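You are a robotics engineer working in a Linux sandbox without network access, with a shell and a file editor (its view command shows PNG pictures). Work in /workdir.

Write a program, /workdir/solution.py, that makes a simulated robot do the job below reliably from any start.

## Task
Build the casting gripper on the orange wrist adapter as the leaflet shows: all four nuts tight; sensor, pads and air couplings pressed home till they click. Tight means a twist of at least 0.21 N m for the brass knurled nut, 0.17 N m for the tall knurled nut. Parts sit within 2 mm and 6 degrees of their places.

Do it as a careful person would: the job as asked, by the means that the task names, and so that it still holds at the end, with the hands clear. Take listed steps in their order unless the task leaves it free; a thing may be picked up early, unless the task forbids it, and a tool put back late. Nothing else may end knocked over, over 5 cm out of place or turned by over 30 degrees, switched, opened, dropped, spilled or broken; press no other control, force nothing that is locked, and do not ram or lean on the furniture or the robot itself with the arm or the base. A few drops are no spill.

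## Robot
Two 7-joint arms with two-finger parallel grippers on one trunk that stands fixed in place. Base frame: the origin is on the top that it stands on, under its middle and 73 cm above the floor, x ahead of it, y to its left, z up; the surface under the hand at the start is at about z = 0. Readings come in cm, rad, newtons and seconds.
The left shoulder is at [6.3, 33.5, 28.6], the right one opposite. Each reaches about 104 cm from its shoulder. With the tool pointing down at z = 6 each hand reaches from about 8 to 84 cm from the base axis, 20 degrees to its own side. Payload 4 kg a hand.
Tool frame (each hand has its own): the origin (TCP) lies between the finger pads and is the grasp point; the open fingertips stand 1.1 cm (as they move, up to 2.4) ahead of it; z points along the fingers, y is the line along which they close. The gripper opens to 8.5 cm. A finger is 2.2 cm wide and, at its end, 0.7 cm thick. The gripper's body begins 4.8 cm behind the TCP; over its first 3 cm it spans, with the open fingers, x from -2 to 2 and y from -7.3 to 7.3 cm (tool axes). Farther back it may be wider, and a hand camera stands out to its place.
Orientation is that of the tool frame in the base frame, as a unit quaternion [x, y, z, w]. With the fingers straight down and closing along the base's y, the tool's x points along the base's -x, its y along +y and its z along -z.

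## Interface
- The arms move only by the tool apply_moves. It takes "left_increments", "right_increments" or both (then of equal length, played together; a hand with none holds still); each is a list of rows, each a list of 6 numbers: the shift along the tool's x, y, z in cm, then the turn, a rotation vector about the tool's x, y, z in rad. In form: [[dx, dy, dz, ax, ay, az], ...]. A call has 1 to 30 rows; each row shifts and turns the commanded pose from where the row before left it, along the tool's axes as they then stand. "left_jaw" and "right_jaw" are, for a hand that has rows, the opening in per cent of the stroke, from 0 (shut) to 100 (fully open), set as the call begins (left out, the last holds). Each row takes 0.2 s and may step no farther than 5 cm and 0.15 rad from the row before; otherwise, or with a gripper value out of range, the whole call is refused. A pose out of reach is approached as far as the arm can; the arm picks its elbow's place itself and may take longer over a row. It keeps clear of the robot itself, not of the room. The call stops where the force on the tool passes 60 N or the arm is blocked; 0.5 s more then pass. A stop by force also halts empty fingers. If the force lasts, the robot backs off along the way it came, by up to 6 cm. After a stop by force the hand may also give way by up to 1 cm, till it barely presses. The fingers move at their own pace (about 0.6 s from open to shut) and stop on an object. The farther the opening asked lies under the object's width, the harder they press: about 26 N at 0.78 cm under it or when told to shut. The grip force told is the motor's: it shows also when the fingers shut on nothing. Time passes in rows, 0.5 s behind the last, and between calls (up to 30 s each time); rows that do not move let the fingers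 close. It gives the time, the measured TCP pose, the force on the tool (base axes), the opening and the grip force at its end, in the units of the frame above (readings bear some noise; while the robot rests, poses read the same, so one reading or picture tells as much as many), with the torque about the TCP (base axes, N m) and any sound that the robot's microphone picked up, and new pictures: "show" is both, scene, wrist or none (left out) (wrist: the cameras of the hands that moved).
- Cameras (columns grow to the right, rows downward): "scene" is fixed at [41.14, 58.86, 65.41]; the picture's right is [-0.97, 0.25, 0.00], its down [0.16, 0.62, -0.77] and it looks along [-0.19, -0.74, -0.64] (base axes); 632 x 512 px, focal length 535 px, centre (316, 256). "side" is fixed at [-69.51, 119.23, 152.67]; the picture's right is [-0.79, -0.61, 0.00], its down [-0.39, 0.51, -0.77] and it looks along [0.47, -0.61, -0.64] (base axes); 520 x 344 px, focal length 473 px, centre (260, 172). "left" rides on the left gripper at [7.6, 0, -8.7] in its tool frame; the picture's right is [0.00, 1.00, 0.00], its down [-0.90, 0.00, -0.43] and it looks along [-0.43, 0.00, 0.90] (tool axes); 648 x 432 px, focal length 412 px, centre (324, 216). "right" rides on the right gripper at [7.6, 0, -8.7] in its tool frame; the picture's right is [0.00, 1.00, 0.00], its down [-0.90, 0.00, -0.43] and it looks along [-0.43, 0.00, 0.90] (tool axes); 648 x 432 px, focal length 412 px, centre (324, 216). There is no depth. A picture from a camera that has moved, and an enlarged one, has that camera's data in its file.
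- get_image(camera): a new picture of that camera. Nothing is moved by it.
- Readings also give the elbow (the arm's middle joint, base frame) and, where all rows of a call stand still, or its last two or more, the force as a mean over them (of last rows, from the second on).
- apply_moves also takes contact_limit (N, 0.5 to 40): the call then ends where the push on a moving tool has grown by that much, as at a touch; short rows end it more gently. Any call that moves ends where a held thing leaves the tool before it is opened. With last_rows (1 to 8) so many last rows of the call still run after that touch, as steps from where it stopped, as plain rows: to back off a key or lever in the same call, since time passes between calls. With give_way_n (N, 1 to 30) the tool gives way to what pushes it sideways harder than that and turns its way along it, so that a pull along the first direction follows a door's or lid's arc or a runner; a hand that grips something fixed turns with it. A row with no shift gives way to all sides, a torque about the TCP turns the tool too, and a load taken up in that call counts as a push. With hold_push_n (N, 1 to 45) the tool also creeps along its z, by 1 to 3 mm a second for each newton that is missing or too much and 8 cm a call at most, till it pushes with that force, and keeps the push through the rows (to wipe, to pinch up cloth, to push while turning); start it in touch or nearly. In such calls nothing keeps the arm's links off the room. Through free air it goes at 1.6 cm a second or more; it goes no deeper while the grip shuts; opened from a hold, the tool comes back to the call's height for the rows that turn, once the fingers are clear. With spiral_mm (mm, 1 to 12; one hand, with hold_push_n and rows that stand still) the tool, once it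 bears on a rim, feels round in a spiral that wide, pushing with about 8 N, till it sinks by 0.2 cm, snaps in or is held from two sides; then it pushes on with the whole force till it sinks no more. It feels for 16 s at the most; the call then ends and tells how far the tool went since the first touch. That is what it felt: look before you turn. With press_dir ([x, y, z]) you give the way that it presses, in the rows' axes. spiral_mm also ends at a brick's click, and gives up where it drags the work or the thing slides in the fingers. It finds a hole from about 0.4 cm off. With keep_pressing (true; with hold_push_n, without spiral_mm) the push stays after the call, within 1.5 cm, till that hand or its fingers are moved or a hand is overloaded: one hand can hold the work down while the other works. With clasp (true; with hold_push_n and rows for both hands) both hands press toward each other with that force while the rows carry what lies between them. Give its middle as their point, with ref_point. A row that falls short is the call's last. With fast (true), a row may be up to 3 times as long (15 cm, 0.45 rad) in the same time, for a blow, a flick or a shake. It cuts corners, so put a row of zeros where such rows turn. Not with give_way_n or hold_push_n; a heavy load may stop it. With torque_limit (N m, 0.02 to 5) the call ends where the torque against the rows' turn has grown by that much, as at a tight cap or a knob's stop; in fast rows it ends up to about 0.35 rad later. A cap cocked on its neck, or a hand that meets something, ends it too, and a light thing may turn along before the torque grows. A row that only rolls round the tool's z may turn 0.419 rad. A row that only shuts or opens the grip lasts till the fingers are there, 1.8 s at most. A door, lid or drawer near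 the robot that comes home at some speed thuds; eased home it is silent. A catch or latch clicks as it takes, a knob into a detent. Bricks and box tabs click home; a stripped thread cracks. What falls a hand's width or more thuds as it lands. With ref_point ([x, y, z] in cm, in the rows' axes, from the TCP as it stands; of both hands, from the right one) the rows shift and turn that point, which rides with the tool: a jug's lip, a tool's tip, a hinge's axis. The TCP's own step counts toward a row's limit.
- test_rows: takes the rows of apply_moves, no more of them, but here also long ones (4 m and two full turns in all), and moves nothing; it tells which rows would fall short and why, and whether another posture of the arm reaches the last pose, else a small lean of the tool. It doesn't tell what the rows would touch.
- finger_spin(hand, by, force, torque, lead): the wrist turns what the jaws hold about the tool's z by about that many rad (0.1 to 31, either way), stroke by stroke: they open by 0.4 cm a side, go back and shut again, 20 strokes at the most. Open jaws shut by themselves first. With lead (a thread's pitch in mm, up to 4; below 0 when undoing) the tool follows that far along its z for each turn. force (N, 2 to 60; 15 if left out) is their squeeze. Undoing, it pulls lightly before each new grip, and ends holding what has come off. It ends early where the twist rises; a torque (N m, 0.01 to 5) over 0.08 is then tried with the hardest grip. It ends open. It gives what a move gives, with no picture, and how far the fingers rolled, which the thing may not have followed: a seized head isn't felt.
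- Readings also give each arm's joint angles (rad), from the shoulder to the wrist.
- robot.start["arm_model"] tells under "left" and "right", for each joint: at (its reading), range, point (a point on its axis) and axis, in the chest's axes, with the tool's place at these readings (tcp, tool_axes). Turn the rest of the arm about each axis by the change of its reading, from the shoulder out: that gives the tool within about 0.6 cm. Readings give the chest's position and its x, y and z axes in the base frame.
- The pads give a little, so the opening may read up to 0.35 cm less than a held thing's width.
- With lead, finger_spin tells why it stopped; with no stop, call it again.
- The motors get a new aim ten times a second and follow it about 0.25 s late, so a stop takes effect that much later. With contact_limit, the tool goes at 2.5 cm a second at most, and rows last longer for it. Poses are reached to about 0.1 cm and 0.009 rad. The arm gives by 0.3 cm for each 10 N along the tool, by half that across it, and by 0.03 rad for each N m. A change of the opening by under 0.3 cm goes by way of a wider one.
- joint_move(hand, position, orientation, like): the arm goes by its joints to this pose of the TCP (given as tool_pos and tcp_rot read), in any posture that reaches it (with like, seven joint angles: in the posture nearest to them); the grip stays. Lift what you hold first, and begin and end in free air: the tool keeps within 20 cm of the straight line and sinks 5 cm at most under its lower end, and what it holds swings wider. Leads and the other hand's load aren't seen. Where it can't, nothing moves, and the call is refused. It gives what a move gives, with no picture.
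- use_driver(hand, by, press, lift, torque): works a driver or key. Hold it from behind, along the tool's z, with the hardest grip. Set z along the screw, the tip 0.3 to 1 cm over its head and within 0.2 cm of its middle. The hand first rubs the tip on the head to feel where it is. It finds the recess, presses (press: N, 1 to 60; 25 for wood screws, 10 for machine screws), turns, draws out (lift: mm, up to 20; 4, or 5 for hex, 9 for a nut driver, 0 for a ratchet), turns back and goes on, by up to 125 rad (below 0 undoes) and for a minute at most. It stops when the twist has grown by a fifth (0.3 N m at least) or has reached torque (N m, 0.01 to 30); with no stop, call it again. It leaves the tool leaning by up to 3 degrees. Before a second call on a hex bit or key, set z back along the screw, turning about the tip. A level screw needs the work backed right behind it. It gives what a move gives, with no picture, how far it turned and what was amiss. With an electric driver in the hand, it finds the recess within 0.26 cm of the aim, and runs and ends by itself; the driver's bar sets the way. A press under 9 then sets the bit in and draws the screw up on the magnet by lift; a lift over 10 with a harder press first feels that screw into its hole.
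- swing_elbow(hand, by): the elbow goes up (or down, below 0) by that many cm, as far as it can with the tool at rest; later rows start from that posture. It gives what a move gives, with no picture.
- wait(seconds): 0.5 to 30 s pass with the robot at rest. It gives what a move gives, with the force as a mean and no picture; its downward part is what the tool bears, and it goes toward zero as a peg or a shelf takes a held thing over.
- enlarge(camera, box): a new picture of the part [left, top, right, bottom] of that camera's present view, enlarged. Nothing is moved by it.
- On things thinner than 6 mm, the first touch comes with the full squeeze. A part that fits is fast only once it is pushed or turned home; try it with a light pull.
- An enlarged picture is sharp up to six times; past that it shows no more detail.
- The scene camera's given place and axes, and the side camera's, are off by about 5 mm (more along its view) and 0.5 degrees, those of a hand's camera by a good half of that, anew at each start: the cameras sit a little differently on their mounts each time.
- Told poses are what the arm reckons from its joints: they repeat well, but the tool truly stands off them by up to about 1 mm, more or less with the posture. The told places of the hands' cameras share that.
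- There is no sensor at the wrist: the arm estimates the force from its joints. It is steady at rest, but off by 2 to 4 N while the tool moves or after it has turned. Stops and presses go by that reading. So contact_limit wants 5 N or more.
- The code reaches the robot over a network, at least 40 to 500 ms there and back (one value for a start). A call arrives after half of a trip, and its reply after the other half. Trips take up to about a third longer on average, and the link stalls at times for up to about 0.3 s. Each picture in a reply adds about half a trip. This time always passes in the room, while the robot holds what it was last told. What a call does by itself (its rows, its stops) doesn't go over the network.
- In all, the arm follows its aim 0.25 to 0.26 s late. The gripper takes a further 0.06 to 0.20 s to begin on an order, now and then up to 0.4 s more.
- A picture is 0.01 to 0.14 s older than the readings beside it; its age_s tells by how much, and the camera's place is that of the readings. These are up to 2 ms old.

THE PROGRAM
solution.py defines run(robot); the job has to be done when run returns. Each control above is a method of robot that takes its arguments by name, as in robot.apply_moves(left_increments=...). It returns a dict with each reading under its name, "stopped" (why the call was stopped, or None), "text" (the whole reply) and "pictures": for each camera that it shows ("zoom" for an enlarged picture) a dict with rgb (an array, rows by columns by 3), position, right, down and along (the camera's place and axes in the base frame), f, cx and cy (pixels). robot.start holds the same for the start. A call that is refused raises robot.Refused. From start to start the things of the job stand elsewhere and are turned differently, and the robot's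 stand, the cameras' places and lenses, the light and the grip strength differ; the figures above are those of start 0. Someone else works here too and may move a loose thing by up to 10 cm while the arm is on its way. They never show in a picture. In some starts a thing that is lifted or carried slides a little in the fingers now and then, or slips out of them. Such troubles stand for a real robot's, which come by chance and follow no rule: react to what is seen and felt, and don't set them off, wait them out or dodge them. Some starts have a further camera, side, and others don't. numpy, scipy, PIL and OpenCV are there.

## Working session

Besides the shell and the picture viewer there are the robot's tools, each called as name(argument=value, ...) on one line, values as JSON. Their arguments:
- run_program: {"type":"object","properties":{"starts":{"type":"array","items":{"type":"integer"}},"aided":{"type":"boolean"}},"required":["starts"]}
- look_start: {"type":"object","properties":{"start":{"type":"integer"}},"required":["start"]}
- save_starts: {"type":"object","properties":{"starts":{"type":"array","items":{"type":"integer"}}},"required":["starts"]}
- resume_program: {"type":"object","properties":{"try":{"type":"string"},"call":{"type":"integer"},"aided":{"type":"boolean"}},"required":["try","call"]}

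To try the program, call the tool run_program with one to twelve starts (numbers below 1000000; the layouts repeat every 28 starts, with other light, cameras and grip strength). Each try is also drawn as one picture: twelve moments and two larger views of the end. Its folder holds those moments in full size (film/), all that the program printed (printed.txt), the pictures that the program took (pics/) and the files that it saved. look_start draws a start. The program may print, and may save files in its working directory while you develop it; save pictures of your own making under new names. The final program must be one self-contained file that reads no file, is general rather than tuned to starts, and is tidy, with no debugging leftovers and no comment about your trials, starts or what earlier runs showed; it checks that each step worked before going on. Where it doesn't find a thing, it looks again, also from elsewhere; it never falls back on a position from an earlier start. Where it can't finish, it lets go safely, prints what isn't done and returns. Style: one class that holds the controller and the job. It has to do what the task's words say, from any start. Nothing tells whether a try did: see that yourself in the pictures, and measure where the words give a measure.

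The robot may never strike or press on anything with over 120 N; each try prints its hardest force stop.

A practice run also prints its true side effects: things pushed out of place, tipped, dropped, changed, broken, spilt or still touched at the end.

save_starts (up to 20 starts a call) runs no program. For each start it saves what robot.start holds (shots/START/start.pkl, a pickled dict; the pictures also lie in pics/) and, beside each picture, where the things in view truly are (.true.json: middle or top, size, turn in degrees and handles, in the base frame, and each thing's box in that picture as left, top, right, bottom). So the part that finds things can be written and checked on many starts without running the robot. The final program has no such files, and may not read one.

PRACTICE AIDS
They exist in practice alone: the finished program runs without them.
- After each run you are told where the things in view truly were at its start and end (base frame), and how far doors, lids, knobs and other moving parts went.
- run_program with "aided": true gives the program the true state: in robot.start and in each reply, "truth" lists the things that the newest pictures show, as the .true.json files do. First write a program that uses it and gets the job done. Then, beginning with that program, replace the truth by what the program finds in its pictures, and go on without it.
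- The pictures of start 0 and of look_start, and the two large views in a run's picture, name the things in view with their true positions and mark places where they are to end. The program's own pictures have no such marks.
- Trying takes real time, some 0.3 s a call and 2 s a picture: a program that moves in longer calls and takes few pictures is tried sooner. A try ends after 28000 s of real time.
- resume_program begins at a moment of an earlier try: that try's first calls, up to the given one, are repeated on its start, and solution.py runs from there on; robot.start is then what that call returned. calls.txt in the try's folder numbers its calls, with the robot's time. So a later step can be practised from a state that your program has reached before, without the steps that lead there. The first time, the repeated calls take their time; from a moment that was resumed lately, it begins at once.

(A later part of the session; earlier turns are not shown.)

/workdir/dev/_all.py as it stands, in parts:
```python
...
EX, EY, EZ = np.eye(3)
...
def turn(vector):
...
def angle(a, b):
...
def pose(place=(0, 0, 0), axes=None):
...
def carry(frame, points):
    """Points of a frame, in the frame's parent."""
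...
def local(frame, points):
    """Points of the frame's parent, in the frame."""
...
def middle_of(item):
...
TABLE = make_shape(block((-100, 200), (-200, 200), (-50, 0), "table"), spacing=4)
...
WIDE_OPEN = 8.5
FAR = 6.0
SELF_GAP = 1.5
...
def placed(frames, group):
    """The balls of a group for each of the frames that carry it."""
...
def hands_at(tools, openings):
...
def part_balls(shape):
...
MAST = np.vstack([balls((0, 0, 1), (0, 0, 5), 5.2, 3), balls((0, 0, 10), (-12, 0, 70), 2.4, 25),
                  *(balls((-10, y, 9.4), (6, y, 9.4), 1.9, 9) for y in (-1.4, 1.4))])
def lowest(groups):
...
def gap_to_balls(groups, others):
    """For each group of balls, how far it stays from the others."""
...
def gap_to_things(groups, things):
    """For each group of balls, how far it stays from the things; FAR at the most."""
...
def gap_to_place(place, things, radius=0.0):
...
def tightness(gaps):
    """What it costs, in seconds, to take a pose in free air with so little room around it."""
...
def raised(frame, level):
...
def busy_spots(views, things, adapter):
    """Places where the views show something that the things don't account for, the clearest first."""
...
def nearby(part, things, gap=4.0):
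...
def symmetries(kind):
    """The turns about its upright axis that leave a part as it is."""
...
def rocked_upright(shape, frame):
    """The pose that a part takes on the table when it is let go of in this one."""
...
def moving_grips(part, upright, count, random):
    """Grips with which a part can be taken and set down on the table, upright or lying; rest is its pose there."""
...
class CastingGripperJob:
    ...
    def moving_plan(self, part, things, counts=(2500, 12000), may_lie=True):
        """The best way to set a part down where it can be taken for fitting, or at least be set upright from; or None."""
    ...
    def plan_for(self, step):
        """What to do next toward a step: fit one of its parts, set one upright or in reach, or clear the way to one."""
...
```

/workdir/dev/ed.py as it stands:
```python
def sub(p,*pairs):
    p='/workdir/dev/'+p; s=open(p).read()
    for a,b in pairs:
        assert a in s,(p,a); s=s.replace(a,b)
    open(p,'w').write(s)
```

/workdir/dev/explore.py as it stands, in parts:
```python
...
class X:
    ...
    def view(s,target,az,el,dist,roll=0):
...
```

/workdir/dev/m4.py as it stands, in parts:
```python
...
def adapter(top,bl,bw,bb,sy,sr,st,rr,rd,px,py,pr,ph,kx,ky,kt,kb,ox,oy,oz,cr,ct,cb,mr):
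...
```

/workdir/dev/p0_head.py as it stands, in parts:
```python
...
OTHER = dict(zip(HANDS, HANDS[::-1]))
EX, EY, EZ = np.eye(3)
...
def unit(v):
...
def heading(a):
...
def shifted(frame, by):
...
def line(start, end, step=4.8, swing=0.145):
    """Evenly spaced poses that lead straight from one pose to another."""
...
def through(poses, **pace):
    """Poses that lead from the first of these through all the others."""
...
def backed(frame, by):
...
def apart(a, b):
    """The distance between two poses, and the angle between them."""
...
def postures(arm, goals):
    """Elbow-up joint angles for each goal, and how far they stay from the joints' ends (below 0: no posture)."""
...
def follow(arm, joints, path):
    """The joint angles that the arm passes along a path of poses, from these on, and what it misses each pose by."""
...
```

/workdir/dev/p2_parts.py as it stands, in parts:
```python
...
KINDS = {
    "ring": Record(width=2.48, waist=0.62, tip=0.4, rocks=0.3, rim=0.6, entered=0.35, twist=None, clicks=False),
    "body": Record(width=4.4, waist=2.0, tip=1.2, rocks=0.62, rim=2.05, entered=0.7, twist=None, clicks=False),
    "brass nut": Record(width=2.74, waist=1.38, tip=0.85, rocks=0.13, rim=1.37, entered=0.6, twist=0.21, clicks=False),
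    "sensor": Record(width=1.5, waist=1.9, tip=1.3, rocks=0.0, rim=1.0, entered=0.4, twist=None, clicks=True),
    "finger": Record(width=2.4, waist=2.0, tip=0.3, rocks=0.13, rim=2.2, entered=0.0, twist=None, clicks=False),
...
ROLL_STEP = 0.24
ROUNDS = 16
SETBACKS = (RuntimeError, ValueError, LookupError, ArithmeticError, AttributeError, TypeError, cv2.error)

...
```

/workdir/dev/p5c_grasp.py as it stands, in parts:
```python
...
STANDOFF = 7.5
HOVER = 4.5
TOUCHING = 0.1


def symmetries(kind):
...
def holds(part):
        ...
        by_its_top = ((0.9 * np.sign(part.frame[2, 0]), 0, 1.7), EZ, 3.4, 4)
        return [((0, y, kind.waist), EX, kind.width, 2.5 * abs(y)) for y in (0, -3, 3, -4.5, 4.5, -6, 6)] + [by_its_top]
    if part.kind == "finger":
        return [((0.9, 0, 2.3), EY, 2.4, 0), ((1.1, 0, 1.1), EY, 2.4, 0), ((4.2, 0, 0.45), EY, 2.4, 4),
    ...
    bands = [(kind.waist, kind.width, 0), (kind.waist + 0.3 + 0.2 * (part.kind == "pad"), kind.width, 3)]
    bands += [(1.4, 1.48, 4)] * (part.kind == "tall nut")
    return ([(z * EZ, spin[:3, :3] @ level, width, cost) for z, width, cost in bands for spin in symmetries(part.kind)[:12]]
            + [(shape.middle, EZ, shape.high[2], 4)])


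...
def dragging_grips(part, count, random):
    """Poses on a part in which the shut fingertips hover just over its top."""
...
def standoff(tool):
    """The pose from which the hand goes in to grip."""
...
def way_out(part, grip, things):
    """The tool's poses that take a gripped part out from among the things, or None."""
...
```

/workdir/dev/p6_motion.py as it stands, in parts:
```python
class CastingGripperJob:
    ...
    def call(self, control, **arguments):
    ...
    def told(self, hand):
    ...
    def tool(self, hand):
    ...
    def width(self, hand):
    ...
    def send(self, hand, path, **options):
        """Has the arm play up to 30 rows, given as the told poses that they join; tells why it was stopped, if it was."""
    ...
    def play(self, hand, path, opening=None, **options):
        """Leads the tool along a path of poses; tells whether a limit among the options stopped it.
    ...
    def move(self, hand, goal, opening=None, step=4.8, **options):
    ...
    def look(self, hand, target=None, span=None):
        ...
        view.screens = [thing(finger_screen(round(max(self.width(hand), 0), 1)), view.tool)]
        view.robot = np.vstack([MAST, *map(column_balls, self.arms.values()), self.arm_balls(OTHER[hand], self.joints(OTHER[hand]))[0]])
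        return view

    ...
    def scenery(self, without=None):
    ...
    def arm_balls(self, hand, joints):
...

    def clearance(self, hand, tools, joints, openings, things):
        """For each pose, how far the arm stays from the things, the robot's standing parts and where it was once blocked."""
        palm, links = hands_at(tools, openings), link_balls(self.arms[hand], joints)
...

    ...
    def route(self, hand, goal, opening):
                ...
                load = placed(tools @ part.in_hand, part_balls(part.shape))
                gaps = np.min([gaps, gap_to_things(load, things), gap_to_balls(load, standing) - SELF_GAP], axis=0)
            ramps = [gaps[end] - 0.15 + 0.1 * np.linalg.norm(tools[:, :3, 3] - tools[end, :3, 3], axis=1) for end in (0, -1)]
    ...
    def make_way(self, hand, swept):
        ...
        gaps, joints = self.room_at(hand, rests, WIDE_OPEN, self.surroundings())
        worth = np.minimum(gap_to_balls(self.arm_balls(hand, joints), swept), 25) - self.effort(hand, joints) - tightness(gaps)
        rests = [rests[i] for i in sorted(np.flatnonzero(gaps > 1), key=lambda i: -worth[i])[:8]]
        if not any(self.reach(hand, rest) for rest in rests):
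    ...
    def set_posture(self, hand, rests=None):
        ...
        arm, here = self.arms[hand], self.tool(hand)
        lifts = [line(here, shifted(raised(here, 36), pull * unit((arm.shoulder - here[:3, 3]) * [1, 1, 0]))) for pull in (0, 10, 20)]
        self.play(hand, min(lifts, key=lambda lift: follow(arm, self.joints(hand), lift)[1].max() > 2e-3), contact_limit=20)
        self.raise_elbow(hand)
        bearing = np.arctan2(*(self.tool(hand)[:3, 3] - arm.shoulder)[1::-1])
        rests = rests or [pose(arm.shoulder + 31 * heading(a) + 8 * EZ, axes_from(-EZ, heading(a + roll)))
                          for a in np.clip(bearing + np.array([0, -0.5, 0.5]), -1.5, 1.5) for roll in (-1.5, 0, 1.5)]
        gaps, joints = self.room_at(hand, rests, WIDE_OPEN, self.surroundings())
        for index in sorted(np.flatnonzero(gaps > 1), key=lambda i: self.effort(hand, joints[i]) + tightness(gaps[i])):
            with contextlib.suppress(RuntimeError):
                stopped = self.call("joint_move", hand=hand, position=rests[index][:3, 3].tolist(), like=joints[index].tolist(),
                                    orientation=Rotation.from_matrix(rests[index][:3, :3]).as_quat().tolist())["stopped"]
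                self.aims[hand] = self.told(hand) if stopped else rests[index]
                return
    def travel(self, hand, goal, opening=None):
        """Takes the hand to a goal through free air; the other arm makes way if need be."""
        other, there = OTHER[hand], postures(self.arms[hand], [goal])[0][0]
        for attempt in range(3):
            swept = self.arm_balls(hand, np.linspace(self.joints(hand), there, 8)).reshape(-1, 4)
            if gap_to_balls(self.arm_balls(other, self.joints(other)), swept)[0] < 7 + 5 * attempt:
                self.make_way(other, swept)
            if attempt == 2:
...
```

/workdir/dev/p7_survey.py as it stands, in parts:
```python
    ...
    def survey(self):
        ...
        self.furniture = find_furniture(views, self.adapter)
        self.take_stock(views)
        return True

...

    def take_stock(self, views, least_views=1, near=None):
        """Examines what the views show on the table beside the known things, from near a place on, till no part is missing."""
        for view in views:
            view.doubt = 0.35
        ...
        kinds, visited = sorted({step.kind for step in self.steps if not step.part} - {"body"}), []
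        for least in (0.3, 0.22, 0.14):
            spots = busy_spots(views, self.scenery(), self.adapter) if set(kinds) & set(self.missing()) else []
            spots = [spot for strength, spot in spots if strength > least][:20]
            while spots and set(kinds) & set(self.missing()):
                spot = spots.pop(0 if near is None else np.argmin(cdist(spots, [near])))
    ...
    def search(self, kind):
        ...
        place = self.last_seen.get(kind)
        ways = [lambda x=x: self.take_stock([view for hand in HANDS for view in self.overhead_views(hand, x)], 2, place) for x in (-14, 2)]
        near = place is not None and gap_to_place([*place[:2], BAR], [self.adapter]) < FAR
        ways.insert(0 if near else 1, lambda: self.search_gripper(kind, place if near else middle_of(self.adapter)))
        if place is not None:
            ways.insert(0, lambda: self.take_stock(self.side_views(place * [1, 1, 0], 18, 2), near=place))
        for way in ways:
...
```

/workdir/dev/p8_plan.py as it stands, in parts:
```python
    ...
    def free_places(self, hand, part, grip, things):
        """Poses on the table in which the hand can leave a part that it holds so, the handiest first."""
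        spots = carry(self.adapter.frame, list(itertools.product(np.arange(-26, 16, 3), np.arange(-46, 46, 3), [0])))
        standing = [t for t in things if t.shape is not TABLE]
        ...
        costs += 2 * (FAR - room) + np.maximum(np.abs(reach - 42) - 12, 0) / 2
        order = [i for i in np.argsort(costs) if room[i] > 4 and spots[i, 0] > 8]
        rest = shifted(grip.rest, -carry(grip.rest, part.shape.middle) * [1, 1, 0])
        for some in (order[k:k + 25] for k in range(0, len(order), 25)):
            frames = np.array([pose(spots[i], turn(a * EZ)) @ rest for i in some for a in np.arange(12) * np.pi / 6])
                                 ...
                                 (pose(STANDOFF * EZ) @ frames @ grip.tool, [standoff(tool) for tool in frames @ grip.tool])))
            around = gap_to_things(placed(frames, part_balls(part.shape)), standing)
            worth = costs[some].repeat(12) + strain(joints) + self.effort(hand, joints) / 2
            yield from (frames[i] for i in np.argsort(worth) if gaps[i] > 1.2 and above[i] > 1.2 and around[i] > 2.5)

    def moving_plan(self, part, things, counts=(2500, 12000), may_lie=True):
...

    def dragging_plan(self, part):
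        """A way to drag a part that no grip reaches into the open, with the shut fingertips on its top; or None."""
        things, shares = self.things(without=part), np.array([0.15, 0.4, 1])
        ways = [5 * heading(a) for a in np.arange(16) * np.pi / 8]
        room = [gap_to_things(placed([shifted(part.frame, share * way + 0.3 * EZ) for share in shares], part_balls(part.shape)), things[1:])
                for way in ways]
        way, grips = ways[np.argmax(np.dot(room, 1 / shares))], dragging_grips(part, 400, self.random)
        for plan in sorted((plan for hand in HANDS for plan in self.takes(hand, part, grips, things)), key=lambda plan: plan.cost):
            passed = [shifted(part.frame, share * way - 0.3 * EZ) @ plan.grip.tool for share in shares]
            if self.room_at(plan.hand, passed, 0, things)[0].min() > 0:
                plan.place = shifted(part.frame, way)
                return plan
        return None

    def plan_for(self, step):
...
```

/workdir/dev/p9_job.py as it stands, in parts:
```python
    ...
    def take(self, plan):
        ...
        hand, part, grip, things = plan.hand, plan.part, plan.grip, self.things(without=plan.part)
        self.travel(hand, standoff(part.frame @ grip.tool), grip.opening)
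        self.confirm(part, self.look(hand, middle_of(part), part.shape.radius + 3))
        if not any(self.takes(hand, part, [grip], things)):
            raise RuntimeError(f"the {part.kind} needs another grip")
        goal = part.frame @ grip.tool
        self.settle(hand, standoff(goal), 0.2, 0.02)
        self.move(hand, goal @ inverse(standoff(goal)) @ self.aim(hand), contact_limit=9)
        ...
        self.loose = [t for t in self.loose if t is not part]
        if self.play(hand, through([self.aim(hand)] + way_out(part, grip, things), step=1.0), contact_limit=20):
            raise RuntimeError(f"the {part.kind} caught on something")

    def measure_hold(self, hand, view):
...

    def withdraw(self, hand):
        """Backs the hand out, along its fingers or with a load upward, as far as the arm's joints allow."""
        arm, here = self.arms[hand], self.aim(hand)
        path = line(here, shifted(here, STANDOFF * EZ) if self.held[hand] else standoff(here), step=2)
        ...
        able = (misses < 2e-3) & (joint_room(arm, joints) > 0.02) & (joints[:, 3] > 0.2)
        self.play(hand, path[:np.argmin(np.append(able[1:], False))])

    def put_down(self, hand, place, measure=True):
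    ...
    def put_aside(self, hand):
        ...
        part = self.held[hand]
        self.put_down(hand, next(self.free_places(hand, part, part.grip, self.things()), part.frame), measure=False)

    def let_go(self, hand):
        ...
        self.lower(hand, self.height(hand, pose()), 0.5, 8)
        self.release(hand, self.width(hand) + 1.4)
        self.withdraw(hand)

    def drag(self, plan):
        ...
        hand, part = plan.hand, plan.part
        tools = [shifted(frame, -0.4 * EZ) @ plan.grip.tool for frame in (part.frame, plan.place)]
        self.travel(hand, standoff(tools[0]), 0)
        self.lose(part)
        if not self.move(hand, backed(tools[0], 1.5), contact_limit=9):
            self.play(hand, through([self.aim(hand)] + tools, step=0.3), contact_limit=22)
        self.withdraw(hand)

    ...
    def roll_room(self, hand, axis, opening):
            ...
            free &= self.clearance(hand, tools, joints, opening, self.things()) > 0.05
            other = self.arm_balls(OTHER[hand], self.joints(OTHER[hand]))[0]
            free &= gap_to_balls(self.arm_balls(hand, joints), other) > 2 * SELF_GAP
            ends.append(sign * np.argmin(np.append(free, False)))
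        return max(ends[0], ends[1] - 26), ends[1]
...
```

```bash
cd /workdir/dev; cp -r /workdir/dev /workdir/dev_bak_1540 2>/dev/null; cat > e1.py <<'E'
from ed import sub
sub('p2_parts.py', ("ROUNDS = 16\n", "STEADY_PULL = 46.0\nROUNDS = 30\n"))
sub('p6_motion.py',
 ("""        view.robot = np.vstack([MAST, *map(column_balls, self.arms.values()), self.arm_balls(OTHER[hand], self.joints(OTHER[hand]))[0]])
""", """        view.robot = np.vstack([self.trunk(), self.other_arm(hand)])
"""),
 ("""    def clearance(self, hand, tools, joints, openings, things):
""", """    def other_arm(self, hand):
        return self.arm_balls(OTHER[hand], self.joints(OTHER[hand]))[0]

    def trunk(self):
        \"\"\"Balls that fill the robot's standing parts.\"\"\"
        return np.vstack([MAST, *map(column_balls, self.arms.values())])

    def clearance(self, hand, tools, joints, openings, things):
"""),
 ("""        other = self.arm_balls(OTHER[hand], self.joints(OTHER[hand]))[0]
        standing = np.vstack([MAST, *map(column_balls, self.arms.values())])
""", """        other, trunk = self.other_arm(hand), self.trunk()
"""),
 ("gap_to_balls(load, standing) - SELF_GAP], axis=0)", "gap_to_balls(load, trunk) - SELF_GAP], axis=0)"),
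 ("""        worth = np.minimum(gap_to_balls(self.arm_balls(hand, joints), swept), 25) - self.effort(hand, joints) - tightness(gaps)
""", """        whole, palm = (np.minimum(gap_to_balls(group, swept), 25) for group in (self.arm_balls(hand, joints), hands_at(rests, WIDE_OPEN)))
        worth = whole + palm / 3 - self.effort(hand, joints) - tightness(gaps)
"""),
 ("""        lifts = [line(here, shifted(raised(here, 36), pull * unit((arm.shoulder - here[:3, 3]) * [1, 1, 0]))) for pull in (0, 10, 20)]
        self.play(hand, min(lifts, key=lambda lift: follow(arm, self.joints(hand), lift)[1].max() > 2e-3), contact_limit=20)
""", """        lifts = [line(here, shifted(raised(here, 36), pull * unit((arm.shoulder - here[:3, 3]) * [1, 1, 0]))) for pull in (0, 10, 20)]

        def faults(lift):
            joints, misses = follow(arm, self.joints(hand), lift)
            between = gap_to_balls(self.arm_balls(hand, joints), self.other_arm(hand))
            return between.min() < min(SELF_GAP, between[0] - 0.1), misses.max() > 2e-3

        lift = min(lifts, key=faults)
        if faults(lift)[0]:
            return
        self.play(hand, lift, contact_limit=20)
"""),
 ("""            if gap_to_balls(self.arm_balls(other, self.joints(other)), swept)[0] < 7 + 5 * attempt:
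""", """            if gap_to_balls(self.other_arm(hand)[None], swept)[0] < 7 + 5 * attempt:
"""),
 ("""        other, there = OTHER[hand], postures(self.arms[hand], [goal])[0][0]
""", """        there = postures(self.arms[hand], [goal])[0][0]
"""),
 ("self.make_way(other, swept)", "self.make_way(OTHER[hand], swept)"))
sub('p7_survey.py',
 ("        self.take_stock(views)\n", "        self.take_stock(views, KINDS)\n"),
 ("""    def take_stock(self, views, least_views=1, near=None):
        \"\"\"Examines what the views show on the table beside the known things, from near a place on, till no part is missing.\"\"\"
""", """    def take_stock(self, views, sought, least_views=1, near=None):
        \"\"\"Examines what the views show beside the known things, from near a place on, till none of the sought kinds is missing.\"\"\"
"""),
 ("""        for least in (0.3, 0.22, 0.14):
            spots = busy_spots(views, self.scenery(), self.adapter) if set(kinds) & set(self.missing()) else []
""", """        sought = set(sought) & set(kinds)
        for least in (0.3, 0.22, 0.14):
            spots = busy_spots(views, self.scenery(), self.adapter) if sought & set(self.missing()) else []
"""),
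 ("while spots and set(kinds) & set(self.missing()):", "while spots and sought & set(self.missing()):"),
 ("""        ways = [lambda x=x: self.take_stock([view for hand in HANDS for view in self.overhead_views(hand, x)], 2, place) for x in (-14, 2)]
""", """        ways = [lambda x=x: self.take_stock([view for hand in HANDS for view in self.overhead_views(hand, x)], [kind], 2, place)
                for x in (-14, 2)]
"""),
 ("self.take_stock(self.side_views(place * [1, 1, 0], 18, 2), near=place))", "self.take_stock(self.side_views(place * [1, 1, 0], 18, 2), [kind], near=place))"))
sub('p8_plan.py',
 ("""            around = gap_to_things(placed(frames, part_balls(part.shape)), standing)
""", """            load = placed(frames, part_balls(part.shape))
            around = np.minimum(gap_to_things(load, standing), gap_to_balls(load + [0, 0, STANDOFF, 0], self.trunk()) - 4)
"""),
 ("""    def dragging_plan(self, part):
        \"\"\"A way to drag a part that no grip reaches into the open, with the shut fingertips on its top; or None.\"\"\"
        things, shares = self.things(without=part), np.array([0.15, 0.4, 1])
        ways = [5 * heading(a) for a in np.arange(16) * np.pi / 8]
        room = [gap_to_things(placed([shifted(part.frame, share * way + 0.3 * EZ) for share in shares], part_balls(part.shape)), things[1:])
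                for way in ways]
        way, grips = ways[np.argmax(np.dot(room, 1 / shares))], dragging_grips(part, 400, self.random)
        for plan in sorted((plan for hand in HANDS for plan in self.takes(hand, part, grips, things)), key=lambda plan: plan.cost):
            passed = [shifted(part.frame, share * way - 0.3 * EZ) @ plan.grip.tool for share in shares]
            if self.room_at(plan.hand, passed, 0, things)[0].min() > 0:
                plan.place = shifted(part.frame, way)
                return plan
        return None
""", """    def open_way(self, part):
        \"\"\"The level direction in which a part has the most room to slide.\"\"\"
        ways = [heading(a) for a in np.arange(16) * np.pi / 8]
        loads = placed([shifted(part.frame, far * way + 0.3 * EZ) for way in ways for far in SLIDE], part_balls(part.shape))
        room = np.minimum(gap_to_things(loads, self.things(without=part)[1:]), gap_to_balls(loads, self.trunk()) - 3)
        return ways[np.argmax(room.reshape(len(ways), -1) @ (1 / SLIDE))]

    def dragging_plan(self, part):
        \"\"\"A way to drag a part that no grip reaches into the open, with the shut fingertips on its top; or None.\"\"\"
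        things, way = self.things(without=part), self.open_way(part)
        for count in (400, 4000):
            grips = dragging_grips(part, count, self.random)
            for plan in sorted((plan for hand in HANDS for plan in self.takes(hand, part, grips, things)), key=lambda plan: plan.cost):
                passed = [shifted(part.frame, far * way - 0.3 * EZ) @ plan.grip.tool for far in SLIDE]
                if self.room_at(plan.hand, passed, 0, things)[0].min() > 0:
                    plan.place = shifted(part.frame, SLIDE[-1] * way)
                    return plan
        return None
"""))
sub('p5c_grasp.py', ("TOUCHING = 0.1\n", "TOUCHING = 0.1\nSLIDE = np.array([0.75, 2.0, 5.0])\n"))
sub('p9_job.py',
 ("""        self.travel(hand, standoff(part.frame @ grip.tool), grip.opening)
        self.confirm(part, self.look(hand, middle_of(part), part.shape.radius + 3))
        if not any(self.takes(hand, part, [grip], things)):
            raise RuntimeError(f"the {part.kind} needs another grip")
        goal = part.frame @ grip.tool
""", """        planned = part.frame @ grip.tool
        self.travel(hand, standoff(planned), grip.opening)
        self.confirm(part, self.look(hand, middle_of(part), part.shape.radius + 3))
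        goal = part.frame @ grip.tool
        if np.dot(apart(planned, goal), (1, 4)) > 0.12 and not any(self.takes(hand, part, [grip], things)):
            raise RuntimeError(f"the {part.kind} needs another grip")
"""),
 ("""        if self.play(hand, through([self.aim(hand)] + way_out(part, grip, things), step=1.0), contact_limit=20):
            raise RuntimeError(f"the {part.kind} caught on something")
""", """        gripped, way = self.aim(hand), way_out(part, grip, things) or [shifted(goal, STANDOFF * EZ)]
        if self.play(hand, through([gripped] + way, step=1.0), contact_limit=20):
            self.move(hand, gripped, step=0.5, contact_limit=20)
            self.draw_free(hand, self.open_way(part))
            self.leave(hand)
            raise RuntimeError(f"the {part.kind} was caught on something")

    def draw_free(self, hand, way):
        \"\"\"Pulls steadily on a wedged part for as long as it gives way little by little.\"\"\"
        for _ in range(40):
            before, aim = self.told(hand), self.aims[hand]
            lacking = STEADY_PULL + way @ self.readings[f"{hand}_ft_force"]
            self.send(hand, [aim] + line(aim, shifted(aim, way * lacking / 30), step=0.25))
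            self.call("wait", seconds=25)
            if not 0.04 < way @ (self.told(hand) - before)[:3, 3] < 1.2:
                break
        self.move(hand, self.tool(hand), step=0.5)
"""),
 ("""    def withdraw(self, hand):
        \"\"\"Backs the hand out, along its fingers or with a load upward, as far as the arm's joints allow.\"\"\"
""", """    def leave(self, hand):
        \"\"\"Lets go of the held part where it is; it must be looked for.\"\"\"
        part = self.held[hand]
        part.frame = self.tool(hand) @ part.in_hand
        self.release(hand, part.grip.opening)
        self.lose(part)

    def withdraw(self, hand):
        \"\"\"Backs the hand out, along its fingers or with a load upward, as far as the joints allow; a load that sticks is left.\"\"\"
"""),
 ("""        self.play(hand, path[:np.argmin(np.append(able[1:], False))])
""", """        if self.play(hand, path[:np.argmin(np.append(able[1:], False))], **{"contact_limit": 35} if self.held[hand] else {}):
            self.leave(hand)
            self.withdraw(hand)
"""),
 ("""        self.put_down(hand, next(self.free_places(hand, part, part.grip, self.things()), part.frame), measure=False)
""", """        places = list(itertools.islice(self.free_places(hand, part, part.grip, self.things()), 8)) or [part.frame]
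        self.put_down(hand, self.random.choice(places), measure=False)
"""),
 ("""        self.release(hand, self.width(hand) + 1.4)
        self.withdraw(hand)
""", """        self.leave(hand)
        self.withdraw(hand)
"""),
 ("""        tools = [shifted(frame, -0.4 * EZ) @ plan.grip.tool for frame in (part.frame, plan.place)]
        self.travel(hand, standoff(tools[0]), 0)
        self.lose(part)
        if not self.move(hand, backed(tools[0], 1.5), contact_limit=9):
            self.play(hand, through([self.aim(hand)] + tools, step=0.3), contact_limit=22)
""", """        over, slide = part.frame @ plan.grip.tool, (plan.place - part.frame)[:3, 3]
        self.travel(hand, standoff(over), 0)
        self.lose(part)
        if not self.move(hand, shifted(over, 0.4 * EZ), contact_limit=9):
            self.lower(hand, 1.2, 0.12, 5)
            bearing = shifted(self.aim(hand), -0.2 * EZ)
            self.play(hand, through([self.aim(hand), bearing, shifted(bearing, slide)], step=0.3), contact_limit=25)
"""),
 ("""            other = self.arm_balls(OTHER[hand], self.joints(OTHER[hand]))[0]
            free &= gap_to_balls(self.arm_balls(hand, joints), other) > 2 * SELF_GAP
""", """            free &= gap_to_balls(self.arm_balls(hand, joints), self.other_arm(hand)) > 2 * SELF_GAP
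"""))
E
python3 e1.py; sed -n '/^def line/,/^def rows_along/p' p0_head.py; ls ../runs/025_start220/ck* ../runs/025_start206/ck* | sed 's|../runs/025_start||' | tr '\n' ' '; grep -E "> take|!|slip" ../runs/025_start206/log.txt | sed -e 's/\[ */[/g; s/  */ /g' | head -12 | cut -c1-200
```

```text
def line(start, end, step=4.8, swing=0.145):
    """Evenly spaced poses that lead straight from one pose to another."""
    shift, vector = end[:3, 3] - start[:3, 3], turn_vector(start[:3, :3].T @ end[:3, :3])
    count = int(max(np.linalg.norm(shift) / step, np.linalg.norm(vector) / swing)) + 1
    return [pose(start[:3, 3] + shift * k / count, start[:3, :3] @ turn(vector * k / count))
            for k in range(1, count + 1)]


def through(poses, **pace):
    """Poses that lead from the first of these through all the others."""
    return [step for start, end in zip(poses, poses[1:]) for step in line(start, end, **pace)]


def backed(frame, by):
    return frame @ pose((0, 0, -by))


def apart(a, b):
    """The distance between two poses, and the angle between them."""
    return np.linalg.norm(a[:3, 3] - b[:3, 3]), np.linalg.norm(turn_vector(a[:3, :3].T @ b[:3, :3]))


def rows_along(path):
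206/ck0071.pkl 206/ck0085.pkl 206/ck0100.pkl 206/ck0121.pkl 206/ck0129.pkl 206/ck0130.pkl 206/ck0158.pkl 206/ck0194.pkl 206/ck0225.pkl 206/ck0243.pkl 206/ck0260.pkl 206/ck0278.pkl 206/ck0308.pkl 206/ck0320.pkl 206/ck0357.pkl 206/ck0376.pkl 206/ck0397.pkl 206/ck0415.pkl 206/ck0430.pkl 206/ck0457.pkl 220/ck0085.pkl 220/ck0088.pkl 220/ck0107.pkl 220/ck0119.pkl 220/ck0123.pkl 220/ck0124.pkl 220/ck0167.pkl 220/ck0168.pkl 220/ck0214.pkl 220/ck0215.pkl 220/ck0276.pkl 220/ck0277.pkl 220/ck0322.pkl 220/ck0323.pkl 220/ck0374.pkl 220/ck0375.pkl 220/ck0416.pkl 220/ck0417.pkl 220/ck0474.pkl 220/ck0475.pkl 220/ck0508.pkl 220/ck0509.pkl 220/ck0563.pkl 220/ck0622.pkl 220/ck0639.pkl 220/ck0663.pkl 220/ck0692.pkl 220/ck0727.pkl 220/ck0742.pkl 220/ck0776.pkl 220/ck0783.pkl 220/ck0784.pkl 220/ck0821.pkl 220/ck0826.pkl 220/ck0827.pkl 220/ck0850.pkl  34 61.1 > take_stock [14]
 71 172.6 > take plan(left finger@[26.15 -12.41 2.99] T17 s11.0 c9 g0.55 tool [25.75 -14.83 4.05]/[159.4 177.4] open 3.2 place [40.79 38.19 0.16]/[7.4 180. ])
 85 210.7 > take plan(right ring@[14.47 26.95 0.63] T0 s27.9 c17 g0.54 tool [14.86 26.92 3.03]/[152.5 -4.7] open 3.9 place [10.86 16.94 0. ]/[0. -55.3])
 100 250.9 > take plan(right ring@[10.86 16.94 0.63] T0 s11.5 c14 g0.40 tool [10.86 16.94 2.77]/[180. -40.3] open 3.9 place None)
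 121 292.9 > take plan(right body@[17.91 -4.27 3.2 ] T0 s103.7 c17 g0.59 tool [17.22 -10.28 3.2 ]/[172.6 83.5] open 5.8 place [43.77 -43.11 0.01]/[0. 120.])
 129 313.0 ! put_down the body does not sit in the fingers as it should
 129 313.0 ! advance the body does not sit in the fingers as it should
 130 318.2 ! put_down the body slipped out of the right hand
 130 318.2 ! put_aside the body slipped out of the right hand
 130 318.2 ! recover the body slipped out of the right hand
 134 325.3 > take_stock [v041,v042]
 138 342.3 > take plan(right body@[34.88 -18.92 6.56] T15 s103.2 c19 g0.21 tool [32.86 -20.14 7.39]/[164.6 31.1] open 5.8 place None)
```

```bash
cd /workdir; cat > dev/t_x.py <<'E'
from rl import *
import time
np.set_printoptions(precision=2,suppress=True,linewidth=180)
def sp(p): return p and '%s c%.0f g%.2f tool-on-part %s lean %.0f open %.1f place %s'%(p.hand,p.cost,p.gap,p.grip.tool[:3,3],np.degrees(angle((p.part.frame@p.grip.tool)[:3,2],-EZ)),p.grip.opening,None if p.place is None else p.place[:3,3])
J=ck('025_start223',103); b=[t for t in J.loose if t.kind=='body'][0]; print('L27 way',J.open_way(b))
J=ck('025_start206',121); b=[t for t in J.loose if t.kind=='body'][0]
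print('L10 body',local(J.adapter.frame,middle_of(b)),[(t.kind,local(b.frame,middle_of(t))) for t in nearby(b,J.loose,5.9) if t is not b], gap_to_things(placed([b.frame],part_balls(b.shape)),[J.adapter]))
print(sp(J.plan_for(J.steps[1])))
old=g['holds']
def holds2(part):
    h=old(part)
    return h+[((0,y,2.9),EX,4.4,2.5*abs(y)+3) for y in (0,-1.5,1.5,-3,3)] if part.kind=='body' else h
g['holds']=holds2
for k in range(3): print('shallow',sp(J.plan_for(J.steps[1])))
for run,n in (('025_start223',103),('025_start219',103)):
    J=ck(run,n); print(run,sp(J.plan_for(J.steps[1])))
g['holds']=old
J=ck('025_start220',821); s=[t for t in J.loose if t.kind=='sensor'][0]
for k in range(3):
    t=time.time(); print('sensor',J.open_way(s),sp(J.dragging_plan(s)),round(time.time()-t))
J=ck('025_start220',119); n=min([t for t in J.loose if t.kind=='tall nut'],key=lambda t:np.linalg.norm(middle_of(t)-[25.4,-9.9,2.7])); print('nut way',J.open_way(n))
for xy in ((25.39,-14.29),(23.55,-16.03),(18,-22)):
    n.frame=pose([*xy,3.75],turn(np.pi*EX)); th=J.things(without=n)
    gr=moving_grips(n,False,2500,J.random); print(xy,len(gr),[len(list(itertools.islice(J.takes(h,n,gr,th),3))) for h in HANDS], sp(J.moving_plan(n,th)))
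E
python3 dev/t_x.py
```

```text
L27 way [-1.  0.  0.]
L10 body [-12.92  -1.2    3.2 ] [('brass nut', array([-19.86,  -2.05,   1.82])), ('finger', array([ 7.42, 10.72,  2.2 ])), ('red coupling', array([ 9.43, -0.5 ,  1.66]))] [1.96]
right c17 g0.59 tool-on-part [0.   6.05 3.2 ] lean 7 open 5.8 place [ 37.77 -43.1    0.01]
shallow right c10 g0.43 tool-on-part [ 0.   -0.22  4.18] lean 1 open 5.6 place [ 37.77 -43.1    0.01]
shallow right c11 g0.61 tool-on-part [0.   1.29 4.36] lean 0 open 5.8 place [ 37.77 -43.1    0.01]
shallow right c8 g0.56 tool-on-part [ 0.   -0.03  4.39] lean 0 open 5.6 place [ 37.77 -43.1    0.01]
025_start223 right c21 g0.67 tool-on-part [0.   5.13 3.69] lean 19 open 5.8 place [48.85 -0.98  0.01]
025_start219 right c17 g0.38 tool-on-part [ 0.   -0.13  4.6 ] lean 5 open 5.2 place [  9.81 -69.07   0.01]
sensor [ 0.38 -0.92  0.  ] None 3
sensor [ 0.38 -0.92  0.  ] None 3
sensor [ 0.38 -0.92  0.  ] right c20 g0.29 tool-on-part [-3.19  0.94  0.36] lean 43 open 0.0 place [  7.41 -10.93   0.73] 3
nut way [-0.38 -0.92  0.  ]
(25.39, -14.29) 41 [2, 0] None
(23.55, -16.03) 49 [1, 2] None
(18, -22) 42 [0, 0] None
```

```bash
cd /workdir/dev; cat > e2.py <<'E'
from ed import sub
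sub('p5c_grasp.py',
 ("""        return [((0, y, kind.waist), EX, kind.width, 2.5 * abs(y)) for y in (0, -3, 3, -4.5, 4.5, -6, 6)] + [by_its_top]
""", """        high_up = [((0, y, 2.9), EX, kind.width, 3 + 2.5 * abs(y)) for y in (0, -2, 2)]
        return [((0, y, kind.waist), EX, kind.width, 2.5 * abs(y)) for y in (0, -3, 3, -4.5, 4.5, -6, 6)] + high_up + [by_its_top]
"""),
 ("""    bands += [(1.4, 1.48, 4)] * (part.kind == "tall nut")
""", """    bands += [(0.6, 1.48, 4), (1.4, 1.48, 4)] * (part.kind == "tall nut")
"""))
sub('p9_job.py',
 ("""        if self.play(hand, path[:np.argmin(np.append(able[1:], False))], **{"contact_limit": 35} if self.held[hand] else {}):
""", """        limit = {"contact_limit": 35} if self.held[hand] else {}
        if self.play(hand, path[:np.argmin(np.append(able[1:], False))], **limit):
"""))
E
python3 e2.py; cat > t_x.py <<'E'
from rl import *
import time
np.set_printoptions(precision=2,suppress=True,linewidth=180)
def sp(p): return p and '%s c%.0f g%.2f tool-on-part %s lean %.0f open %.1f place %s'%(p.hand,p.cost,p.gap,p.grip.tool[:3,3],np.degrees(angle((p.part.frame@p.grip.tool)[:3,2],-EZ)),p.grip.opening,None if p.place is None else p.place[:3,3])
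J=ck('025_start220',821); s=[t for t in J.loose if t.kind=='sensor'][0]; th=J.things(without=s)
gr=dragging_grips(s,4000,J.random); T=s.frame@np.array([x.tool for x in gr])
for h in HANDS:
    gaps,q=J.room_at(h,T,0,th); room=postures(J.arms[h],T)[1]; palm=hands_at(T,0)
    print(h,'posture',(room>.08).sum(),'gap',(gaps>.1).sum(),'mast ok',(gap_to_balls(palm,MAST)>SELF_GAP).sum(),'takes',len(list(J.takes(h,s,gr,th))))
J=ck('025_start220',119); n=min([t for t in J.loose if t.kind=='tall nut'],key=lambda t:np.linalg.norm(middle_of(t)-[25.4,-9.9,2.7]))
for xy in ((25.39,-14.29),(23.55,-16.03),(18,-24)):
    t=time.time(); n.frame=pose([*xy,3.75],turn(np.pi*EX)); th=J.things(without=n)
    print(xy,sp(J.moving_plan(n,th)),round(time.time()-t))
for kind in ('brass nut','sensor','pad','red coupling'):
    n=[t for t in J.loose if t.kind==kind][0]; f=n.frame; t=time.time(); n.frame=pose([18,-26,n.shape.high[2]],turn(np.pi*EX))
    print(kind,sp(J.moving_plan(n,J.things(without=n))),round(time.time()-t)); n.frame=f
E
python3 t_x.py
```

```text
left posture 3134 gap 3 mast ok 7 takes 2
right posture 2338 gap 1 mast ok 7 takes 1
(25.39, -14.29) None 4
(23.55, -16.03) None 7
(18, -24) None 15
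brass nut None 0
sensor None 0
pad None 0
red coupling None 0
```

```bash
cd /workdir/dev; cat > t_x.py <<'E'
from rl import *
import time
np.set_printoptions(precision=2,suppress=True,linewidth=180)
def sp(p): return p and '%s c%.0f g%.2f tool-on-part %s lean %.0f open %.1f place %s'%(p.hand,p.cost,p.gap,p.grip.tool[:3,3],np.degrees(angle((p.part.frame@p.grip.tool)[:3,2],-EZ)),p.grip.opening,None if p.place is None else p.place[:3,3])
J=ck('025_start220',119); print([middle_of(t) for t in J.furniture])
for kind in ('tall nut','brass nut','sensor','pad','red coupling'):
    n=[t for t in J.loose if t.kind==kind][0]; f=n.frame; th=J.things(without=n)
    xy=max(([x,y] for x in range(20,40,3) for y in range(-40,40,3)),key=lambda p:gap_to_place(np.array([*p,1.]),th[1:],3)-abs(p[0]-30)/50-abs(p[1])/100)
    t=time.time(); n.frame=pose([*xy,n.shape.high[2]],turn(np.pi*EX))
    gr=moving_grips(n,False,2500,J.random); pl=[p for h in HANDS for p in itertools.islice(J.takes(h,n,gr,th),3)]
    print(kind,xy,len(gr),len(pl),sp(J.moving_plan(n,th)),round(time.time()-t)); n.frame=f
E
python3 t_x.py
```

```text
[array([ 27.99, -28.  ,   0.75]), array([28.74, 22.49,  0.75]), array([62.88, -0.35,  7.58])]
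tall nut [35, 38] 97 6 None 6
brass nut [35, 38] 0 0 None 0
sensor [35, 38] 0 0 None 0
pad [35, 38] 41 6 right c21 g0.47 tool-on-part [-0.84  0.99 -0.8 ] lean 38 open 3.6 place [43.72 36.98  1.1 ] 1
red coupling [29, 38] 3 0 None 1
```

```bash
cd /workdir/dev; cat > t_x.py <<'E'
from rl import *
import time
np.set_printoptions(precision=2,suppress=True,linewidth=180)
def sp(p): return p and '%s c%.0f g%.2f tool-on-part %s lean %.0f open %.1f place %s'%(p.hand,p.cost,p.gap,p.grip.tool[:3,3],np.degrees(angle((p.part.frame@p.grip.tool)[:3,2],-EZ)),p.grip.opening,None if p.place is None else p.place[:3,3])
J=ck('025_start220',119)
old=g['holds']
for kind in ('brass nut','tall nut'):
  n=[t for t in J.loose if t.kind==kind][0]; th=J.things(without=n); n.frame=pose([35,38,n.shape.high[2]],turn(np.pi*EX))
  for z,w in ((1.68,2.74),(1.38,2.74),(1.0,2.74),(0.8,2.74),(0.35,1.44)) if kind=='brass nut' else ((3.15,2.48),(2.7,2.48),(1.4,1.48),(0.6,1.48)):
    g['holds']=lambda part:[(z*EZ,spin[:3,:3]@EY,w,0) for spin in symmetries(kind)[:12]] if part.frame[2,2]<-.9 else old(part)
    gr=moving_grips(n,False,2500,J.random); pl=[p for h in HANDS for p in itertools.islice(J.takes(h,n,gr,th),3)]
    print(kind,z,len(gr),len(pl),sp(J.moving_plan(n,th)))
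  g['holds']=old
  if pl:
    p=pl[0]; place=next(J.free_places(p.hand,n,p.grip,th)); print(place); n.frame=place
    gr=moving_grips(n,True,1500,J.random); print('from lying',len(gr),sp(J.moving_plan(n,th,(1500,),False)))
E
python3 t_x.py; grep -l "T180\|T17[0-9]" ../runs/*/log.txt | while read f; do echo $f $(grep -oE "[a-z ]+@[^T]*T1[78][0-9]" $f | sed 's/@.*//' | sort | uniq -c); done
```

```text
brass nut 1.68 0 0 None
brass nut 1.38 3 0 None
brass nut 1.0 47 6 None
brass nut 0.8 80 6 None
brass nut 0.35 5 0 None
tall nut 3.15 0 0 None
tall nut 2.7 39 0 None
tall nut 1.4 124 6 None
tall nut 0.6 260 6 None
../runs/015_start43/log.txt 2 pad 1 left pad
../runs/016_start43/log.txt 2 pad 1 left pad
../runs/016_start44/log.txt 2 brass nut 1 right brass nut
../runs/017_start108/log.txt 1 tall nut 1 left tall nut
../runs/021_start43/log.txt 2 pad 1 left pad
../runs/022_start43/log.txt 2 pad 1 left pad
../runs/023_start186/log.txt 2 tall nut 2 right tall nut
../runs/025_start220/log.txt 2 tall nut 1 left tall nut 1 right tall nutTraceback (most recent call last):
  File "/workdir/dev/t_x.py", line 15, in <module>
    p=pl[0]; place=next(J.free_places(p.hand,n,p.grip,th)); print(place); n.frame=place
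                   ~~~~^^^^^^^^^^^^^^^^^^^^^^^^^^^^^^^^^^^
StopIteration
```

```bash
cd /workdir/dev; cat > t_x.py <<'E'
from rl import *
import time
np.set_printoptions(precision=2,suppress=True,linewidth=180)
J=ck('025_start220',119)
n=[t for t in J.loose if t.kind=='tall nut'][0]; th=J.things(without=n); n.frame=pose([35,38,n.shape.high[2]],turn(np.pi*EX))
gr=moving_grips(n,False,2500,J.random); pl=[p for h in HANDS for p in itertools.islice(J.takes(h,n,gr,th),3)]
for p in pl:
    t=p.grip.rest@p.grip.tool
    print(p.hand,'lean now %.0f'%np.degrees(angle((n.frame@p.grip.tool)[:3,2],-EZ)),'camera up now %.2f'%(n.frame@p.grip.tool)[2,0],'lean rest %.0f'%np.degrees(angle(t[:3,2],-EZ)),'cam up %.2f'%t[2,0],'y up %.2f'%t[2,1],len(list(itertools.islice(J.free_places(p.hand,n,p.grip,th),60))),lowest(hands_at([t],p.grip.opening)),lowest(hands_at([standoff(t)],p.grip.opening)))
    for place in itertools.islice(J.free_places(p.hand,n,p.grip,th),0,20,7):
        f=n.frame; n.frame=rocked_upright(n.shape,place); g2=moving_grips(n,True,1500,J.random); o=J.moving_plan(n,th,(1500,),False); print('   ',place[:3,3],len(g2),o and (o.gap,o.cost)); n.frame=f
E
python3 t_x.py
```

```text
left lean now 32 camera up now -0.53 lean rest 58 cam up 0.85 y up -0.00 0 [0.58] [7.15]
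left lean now 42 camera up now 0.66 lean rest 48 cam up -0.75 y up 0.00 0 [0.47] [7.97]
left lean now 31 camera up now -0.52 lean rest 59 cam up 0.85 y up -0.00 0 [0.53] [7.03]
right lean now 42 camera up now 0.66 lean rest 48 cam up -0.75 y up 0.00 0 [0.47] [7.97]
right lean now 45 camera up now 0.71 lean rest 45 cam up -0.71 y up -0.00 1 [0.45] [7.95]
    [ 15.39 -48.05   1.21] 36 None
right lean now 45 camera up now 0.71 lean rest 45 cam up -0.70 y up -0.00 1 [0.34] [7.84]
    [ 15.39 -48.05   1.21] 59 None
```

```bash
cd /workdir/dev; cat > t_x.py <<'E'
from rl import *
import time
np.set_printoptions(precision=2,suppress=True,linewidth=180)
J=ck('025_start220',119); self=J
n=part=[t for t in J.loose if t.kind=='tall nut'][0]; things=th=J.things(without=n); n.frame=pose([35,38,n.shape.high[2]],turn(np.pi*EX))
gr=moving_grips(n,False,2500,J.random); pl=[p for h in HANDS for p in itertools.islice(J.takes(h,n,gr,th),3)]
spots = carry(self.adapter.frame, list(itertools.product(np.arange(-26, 16, 3), np.arange(-46, 46, 3), [0])))
standing = [t for t in things if t.shape is not TABLE]
probes = np.column_stack([spots + EZ, np.zeros(len(spots))])[:, None]
room = np.minimum(gap_to_things(probes, standing), gap_to_balls(probes, MAST) - 8)
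print('\n'.join(''.join('#' if r<2.5 else '+' if r<=4 else '.' for r in row) for row in room.reshape(14,-1)))
some=np.flatnonzero((room>4)&(spots[:,0]>8)); print(len(some))
for p in pl[::2]:
    grip,hand=p.grip,p.hand
    rest = shifted(grip.rest, -carry(grip.rest, part.shape.middle) * [1, 1, 0])
    frames = np.array([pose(spots[i], turn(a * EZ)) @ rest for i in some for a in np.arange(12) * np.pi / 6])
    gaps, joints = self.room_at(hand, frames @ grip.tool, grip.opening, standing)
    above = np.minimum(*(self.room_at(hand, tools, grip.opening, things)[0] for tools in (pose(STANDOFF * EZ) @ frames @ grip.tool, [standoff(tool) for tool in frames @ grip.tool])))
    load = placed(frames, part_balls(part.shape)); a1,a2=gap_to_things(load, standing), gap_to_balls(load + [0, 0, STANDOFF, 0], self.trunk()) - 4
    print(hand,len(frames),'posture',(gaps>-FAR).sum(),'gaps',(gaps>1.2).sum(),'above',(above>1.2).sum(),(a1>2.5).sum(),(a2>2.5).sum(),'all',((gaps>1.2)&(above>1.2)&(a1>2.5)&(a2>2.5)).sum(), 'old',((gaps>1.2)&(above>1.2)&(a1>2.5)).sum())
E
python3 t_x.py
```

```text
...........+##########.........
.........+###########+#+.......
.........+##############.+#+...
.++.+####+#+++#####+.+#++##+..+
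.##########+...+++..+#######..+
+##########.+++++++.+#######..+
++#########.#######++########++
##..#######+#######++#########+
###.#######+#######++########++
###+#######+#######++#######..+
###########+#######++#######..+
+##########+#######+########..+
.##########+++++++++########..+
.+#####++###########++++++++..+
46
left 552 posture 107 gaps 0 above 18 487 358 all 0 old 0
left 552 posture 105 gaps 0 above 17 486 358 all 0 old 0
right 552 posture 207 gaps 2 above 89 486 358 all 1 old 2
```

```bash
cd /workdir/dev; grep -E "brass nut@.*T1[78]" ../runs/016_start44/log.txt | sed -e 's/\[ */[/g; s/  */ /g' | cut -c1-220; cat > e3.py <<'E'
from ed import sub
sub('p5c_grasp.py',
 ("""    bands += [(0.6, 1.48, 4), (1.4, 1.48, 4)] * (part.kind == "tall nut")
""", """    bands += {"tall nut": [(0.6, 1.48, 4), (1.4, 1.48, 4)], "brass nut": [(0.95, kind.width, 4)]}.get(part.kind, [])
"""))
sub('p8_plan.py',
 ("""        \"\"\"Poses on the table in which the hand can leave a part that it holds so, the handiest first.\"\"\"
""", """        \"\"\"Poses on the table in which the hand can leave a part that it holds so: the roomy and handy ones first.\"\"\"
"""),
 ("""        order = [i for i in np.argsort(costs) if room[i] > 4 and spots[i, 0] > 8]
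        rest = shifted(grip.rest, -carry(grip.rest, part.shape.middle) * [1, 1, 0])
""", """        order = [i for i in np.argsort(costs) if room[i] > 2.5 and spots[i, 0] > 8]
        rest, narrow = shifted(grip.rest, -carry(grip.rest, part.shape.middle) * [1, 1, 0]), []
"""),
 ("""            yield from (frames[i] for i in np.argsort(worth) if gaps[i] > 1.2 and above[i] > 1.2 and around[i] > 2.5)
""", """            margins = np.min([gaps - 1.2, above - 1.2, (around - 2.5) / 2, (room[some].repeat(12) - 4) / 2.5], axis=0)
            yield from (frames[i] for i in np.argsort(worth) if margins[i] > 0)
            narrow += [frames[i] for i in np.argsort(worth) if -0.7 < margins[i] <= 0]
        yield from narrow
"""))
E
python3 e3.py; cat > t_x.py <<'E'
from rl import *
import time
np.set_printoptions(precision=2,suppress=True,linewidth=180)
def sp(p): return p and '%s c%.0f g%.2f lean %.0f open %.1f place %s'%(p.hand,p.cost,p.gap,np.degrees(angle((p.part.frame@p.grip.tool)[:3,2],-EZ)),p.grip.opening,None if p.place is None else p.place[:3,3])
rng=np.random.default_rng(1)
for run,c in (('025_start220',622),('025_start206',194),('025_start219',211),('025_start215',294)):
  import glob; c=min((int(f[-8:-4]) for f in glob.glob('/workdir/runs/%s/ck*'%run)),key=lambda n:abs(n-c))
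  J=ck(run,c)
  for kind in ('tall nut','brass nut'):
    ns=[t for t in J.loose if t.kind==kind]
    if not ns: continue
    n=ns[0]; f=n.frame; th=J.things(without=n)
    for k in range(2):
        while True:
            p=carry(J.adapter.frame,[rng.uniform(-18,10),rng.uniform(-35,35),0])
            if gap_to_place(p+EZ,th[1:],1.5)>1.5: break
        t=time.time(); n.frame=pose([*p[:2],n.shape.high[2]],turn(np.pi*EX)@turn(0.01*EY))
        print(run,kind,local(J.adapter.frame,p)[:2],sp(J.moving_plan(n,th)),round(time.time()-t),flush=True)
    n.frame=f
E
timeout 500 python3 t_x.py
```

```text
 57 113.7 examined [19.55 -60.54 1.3 ] brass nut@[19.21 -60.6 0.99] T180 s21.0 est-true [-0.09 -0.1 -0.01] tilt 180.0 true 180 yaw -180.0 true 102.0
 93 202.0 > take plan(right brass nut@[19.21 -60.6 0.99] T180 s21.0 c30 g0.10 tool [18.76 -61.56 2.4 ]/[133.9 -115.3] open 4.1 place [9.81 -79.04 1.36]/[90. -90.])
 95 206.9 moved [0.03,0.00] brass nut@[19.19 -60.62 0.99] T180 s9.1 est-true [-0.11 -0.12 -0.01] tilt 180.0 true 180 yaw 180.0 true 102.0
025_start220 tall nut [-14.25  -6.78] None 9
025_start220 tall nut [-11.97   9.75] right c21 g0.66 lean 38 open 2.7 place [42.1  31.09  1.21] 3
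025_start220 brass nut [-13.79  -1.25] None 1
025_start220 brass nut [ -7.5  -12.83] None 3
025_start206 tall nut [-10.65  -5.52] left c24 g0.52 lean 29 open 2.9 place [ 43.78 -35.23   1.21] 4
025_start206 tall nut [-15.03   9.32] left c18 g0.54 lean 30 open 2.9 place [ 43.78 -35.23   1.21] 2
025_start206 brass nut [-10.05 -13.01] right c30 g0.19 lean 44 open 4.1 place [11.85 16.94  1.36] 2
025_start206 brass nut [-15.84  -0.81] left c30 g0.23 lean 31 open 4.1 place [ 43.78 -36.12   1.36] 2
025_start219 tall nut [-12.74  -7.53] right c16 g0.61 lean 41 open 2.9 place [ 14.67 -87.07   1.21] 0
025_start219 tall nut [  9.2  -15.02] right c19 g0.58 lean 29 open 2.9 place [ 17.42 -98.14   1.21] 1
025_start215 tall nut [-17.53 -13.75] right c18 g0.63 lean 33 open 2.7 place [ 17.9  -62.64   1.21] 0
025_start215 tall nut [-17.26  -3.72] right c18 g0.73 lean 41 open 2.9 place [ 17.75 -79.03   1.21] 0
```

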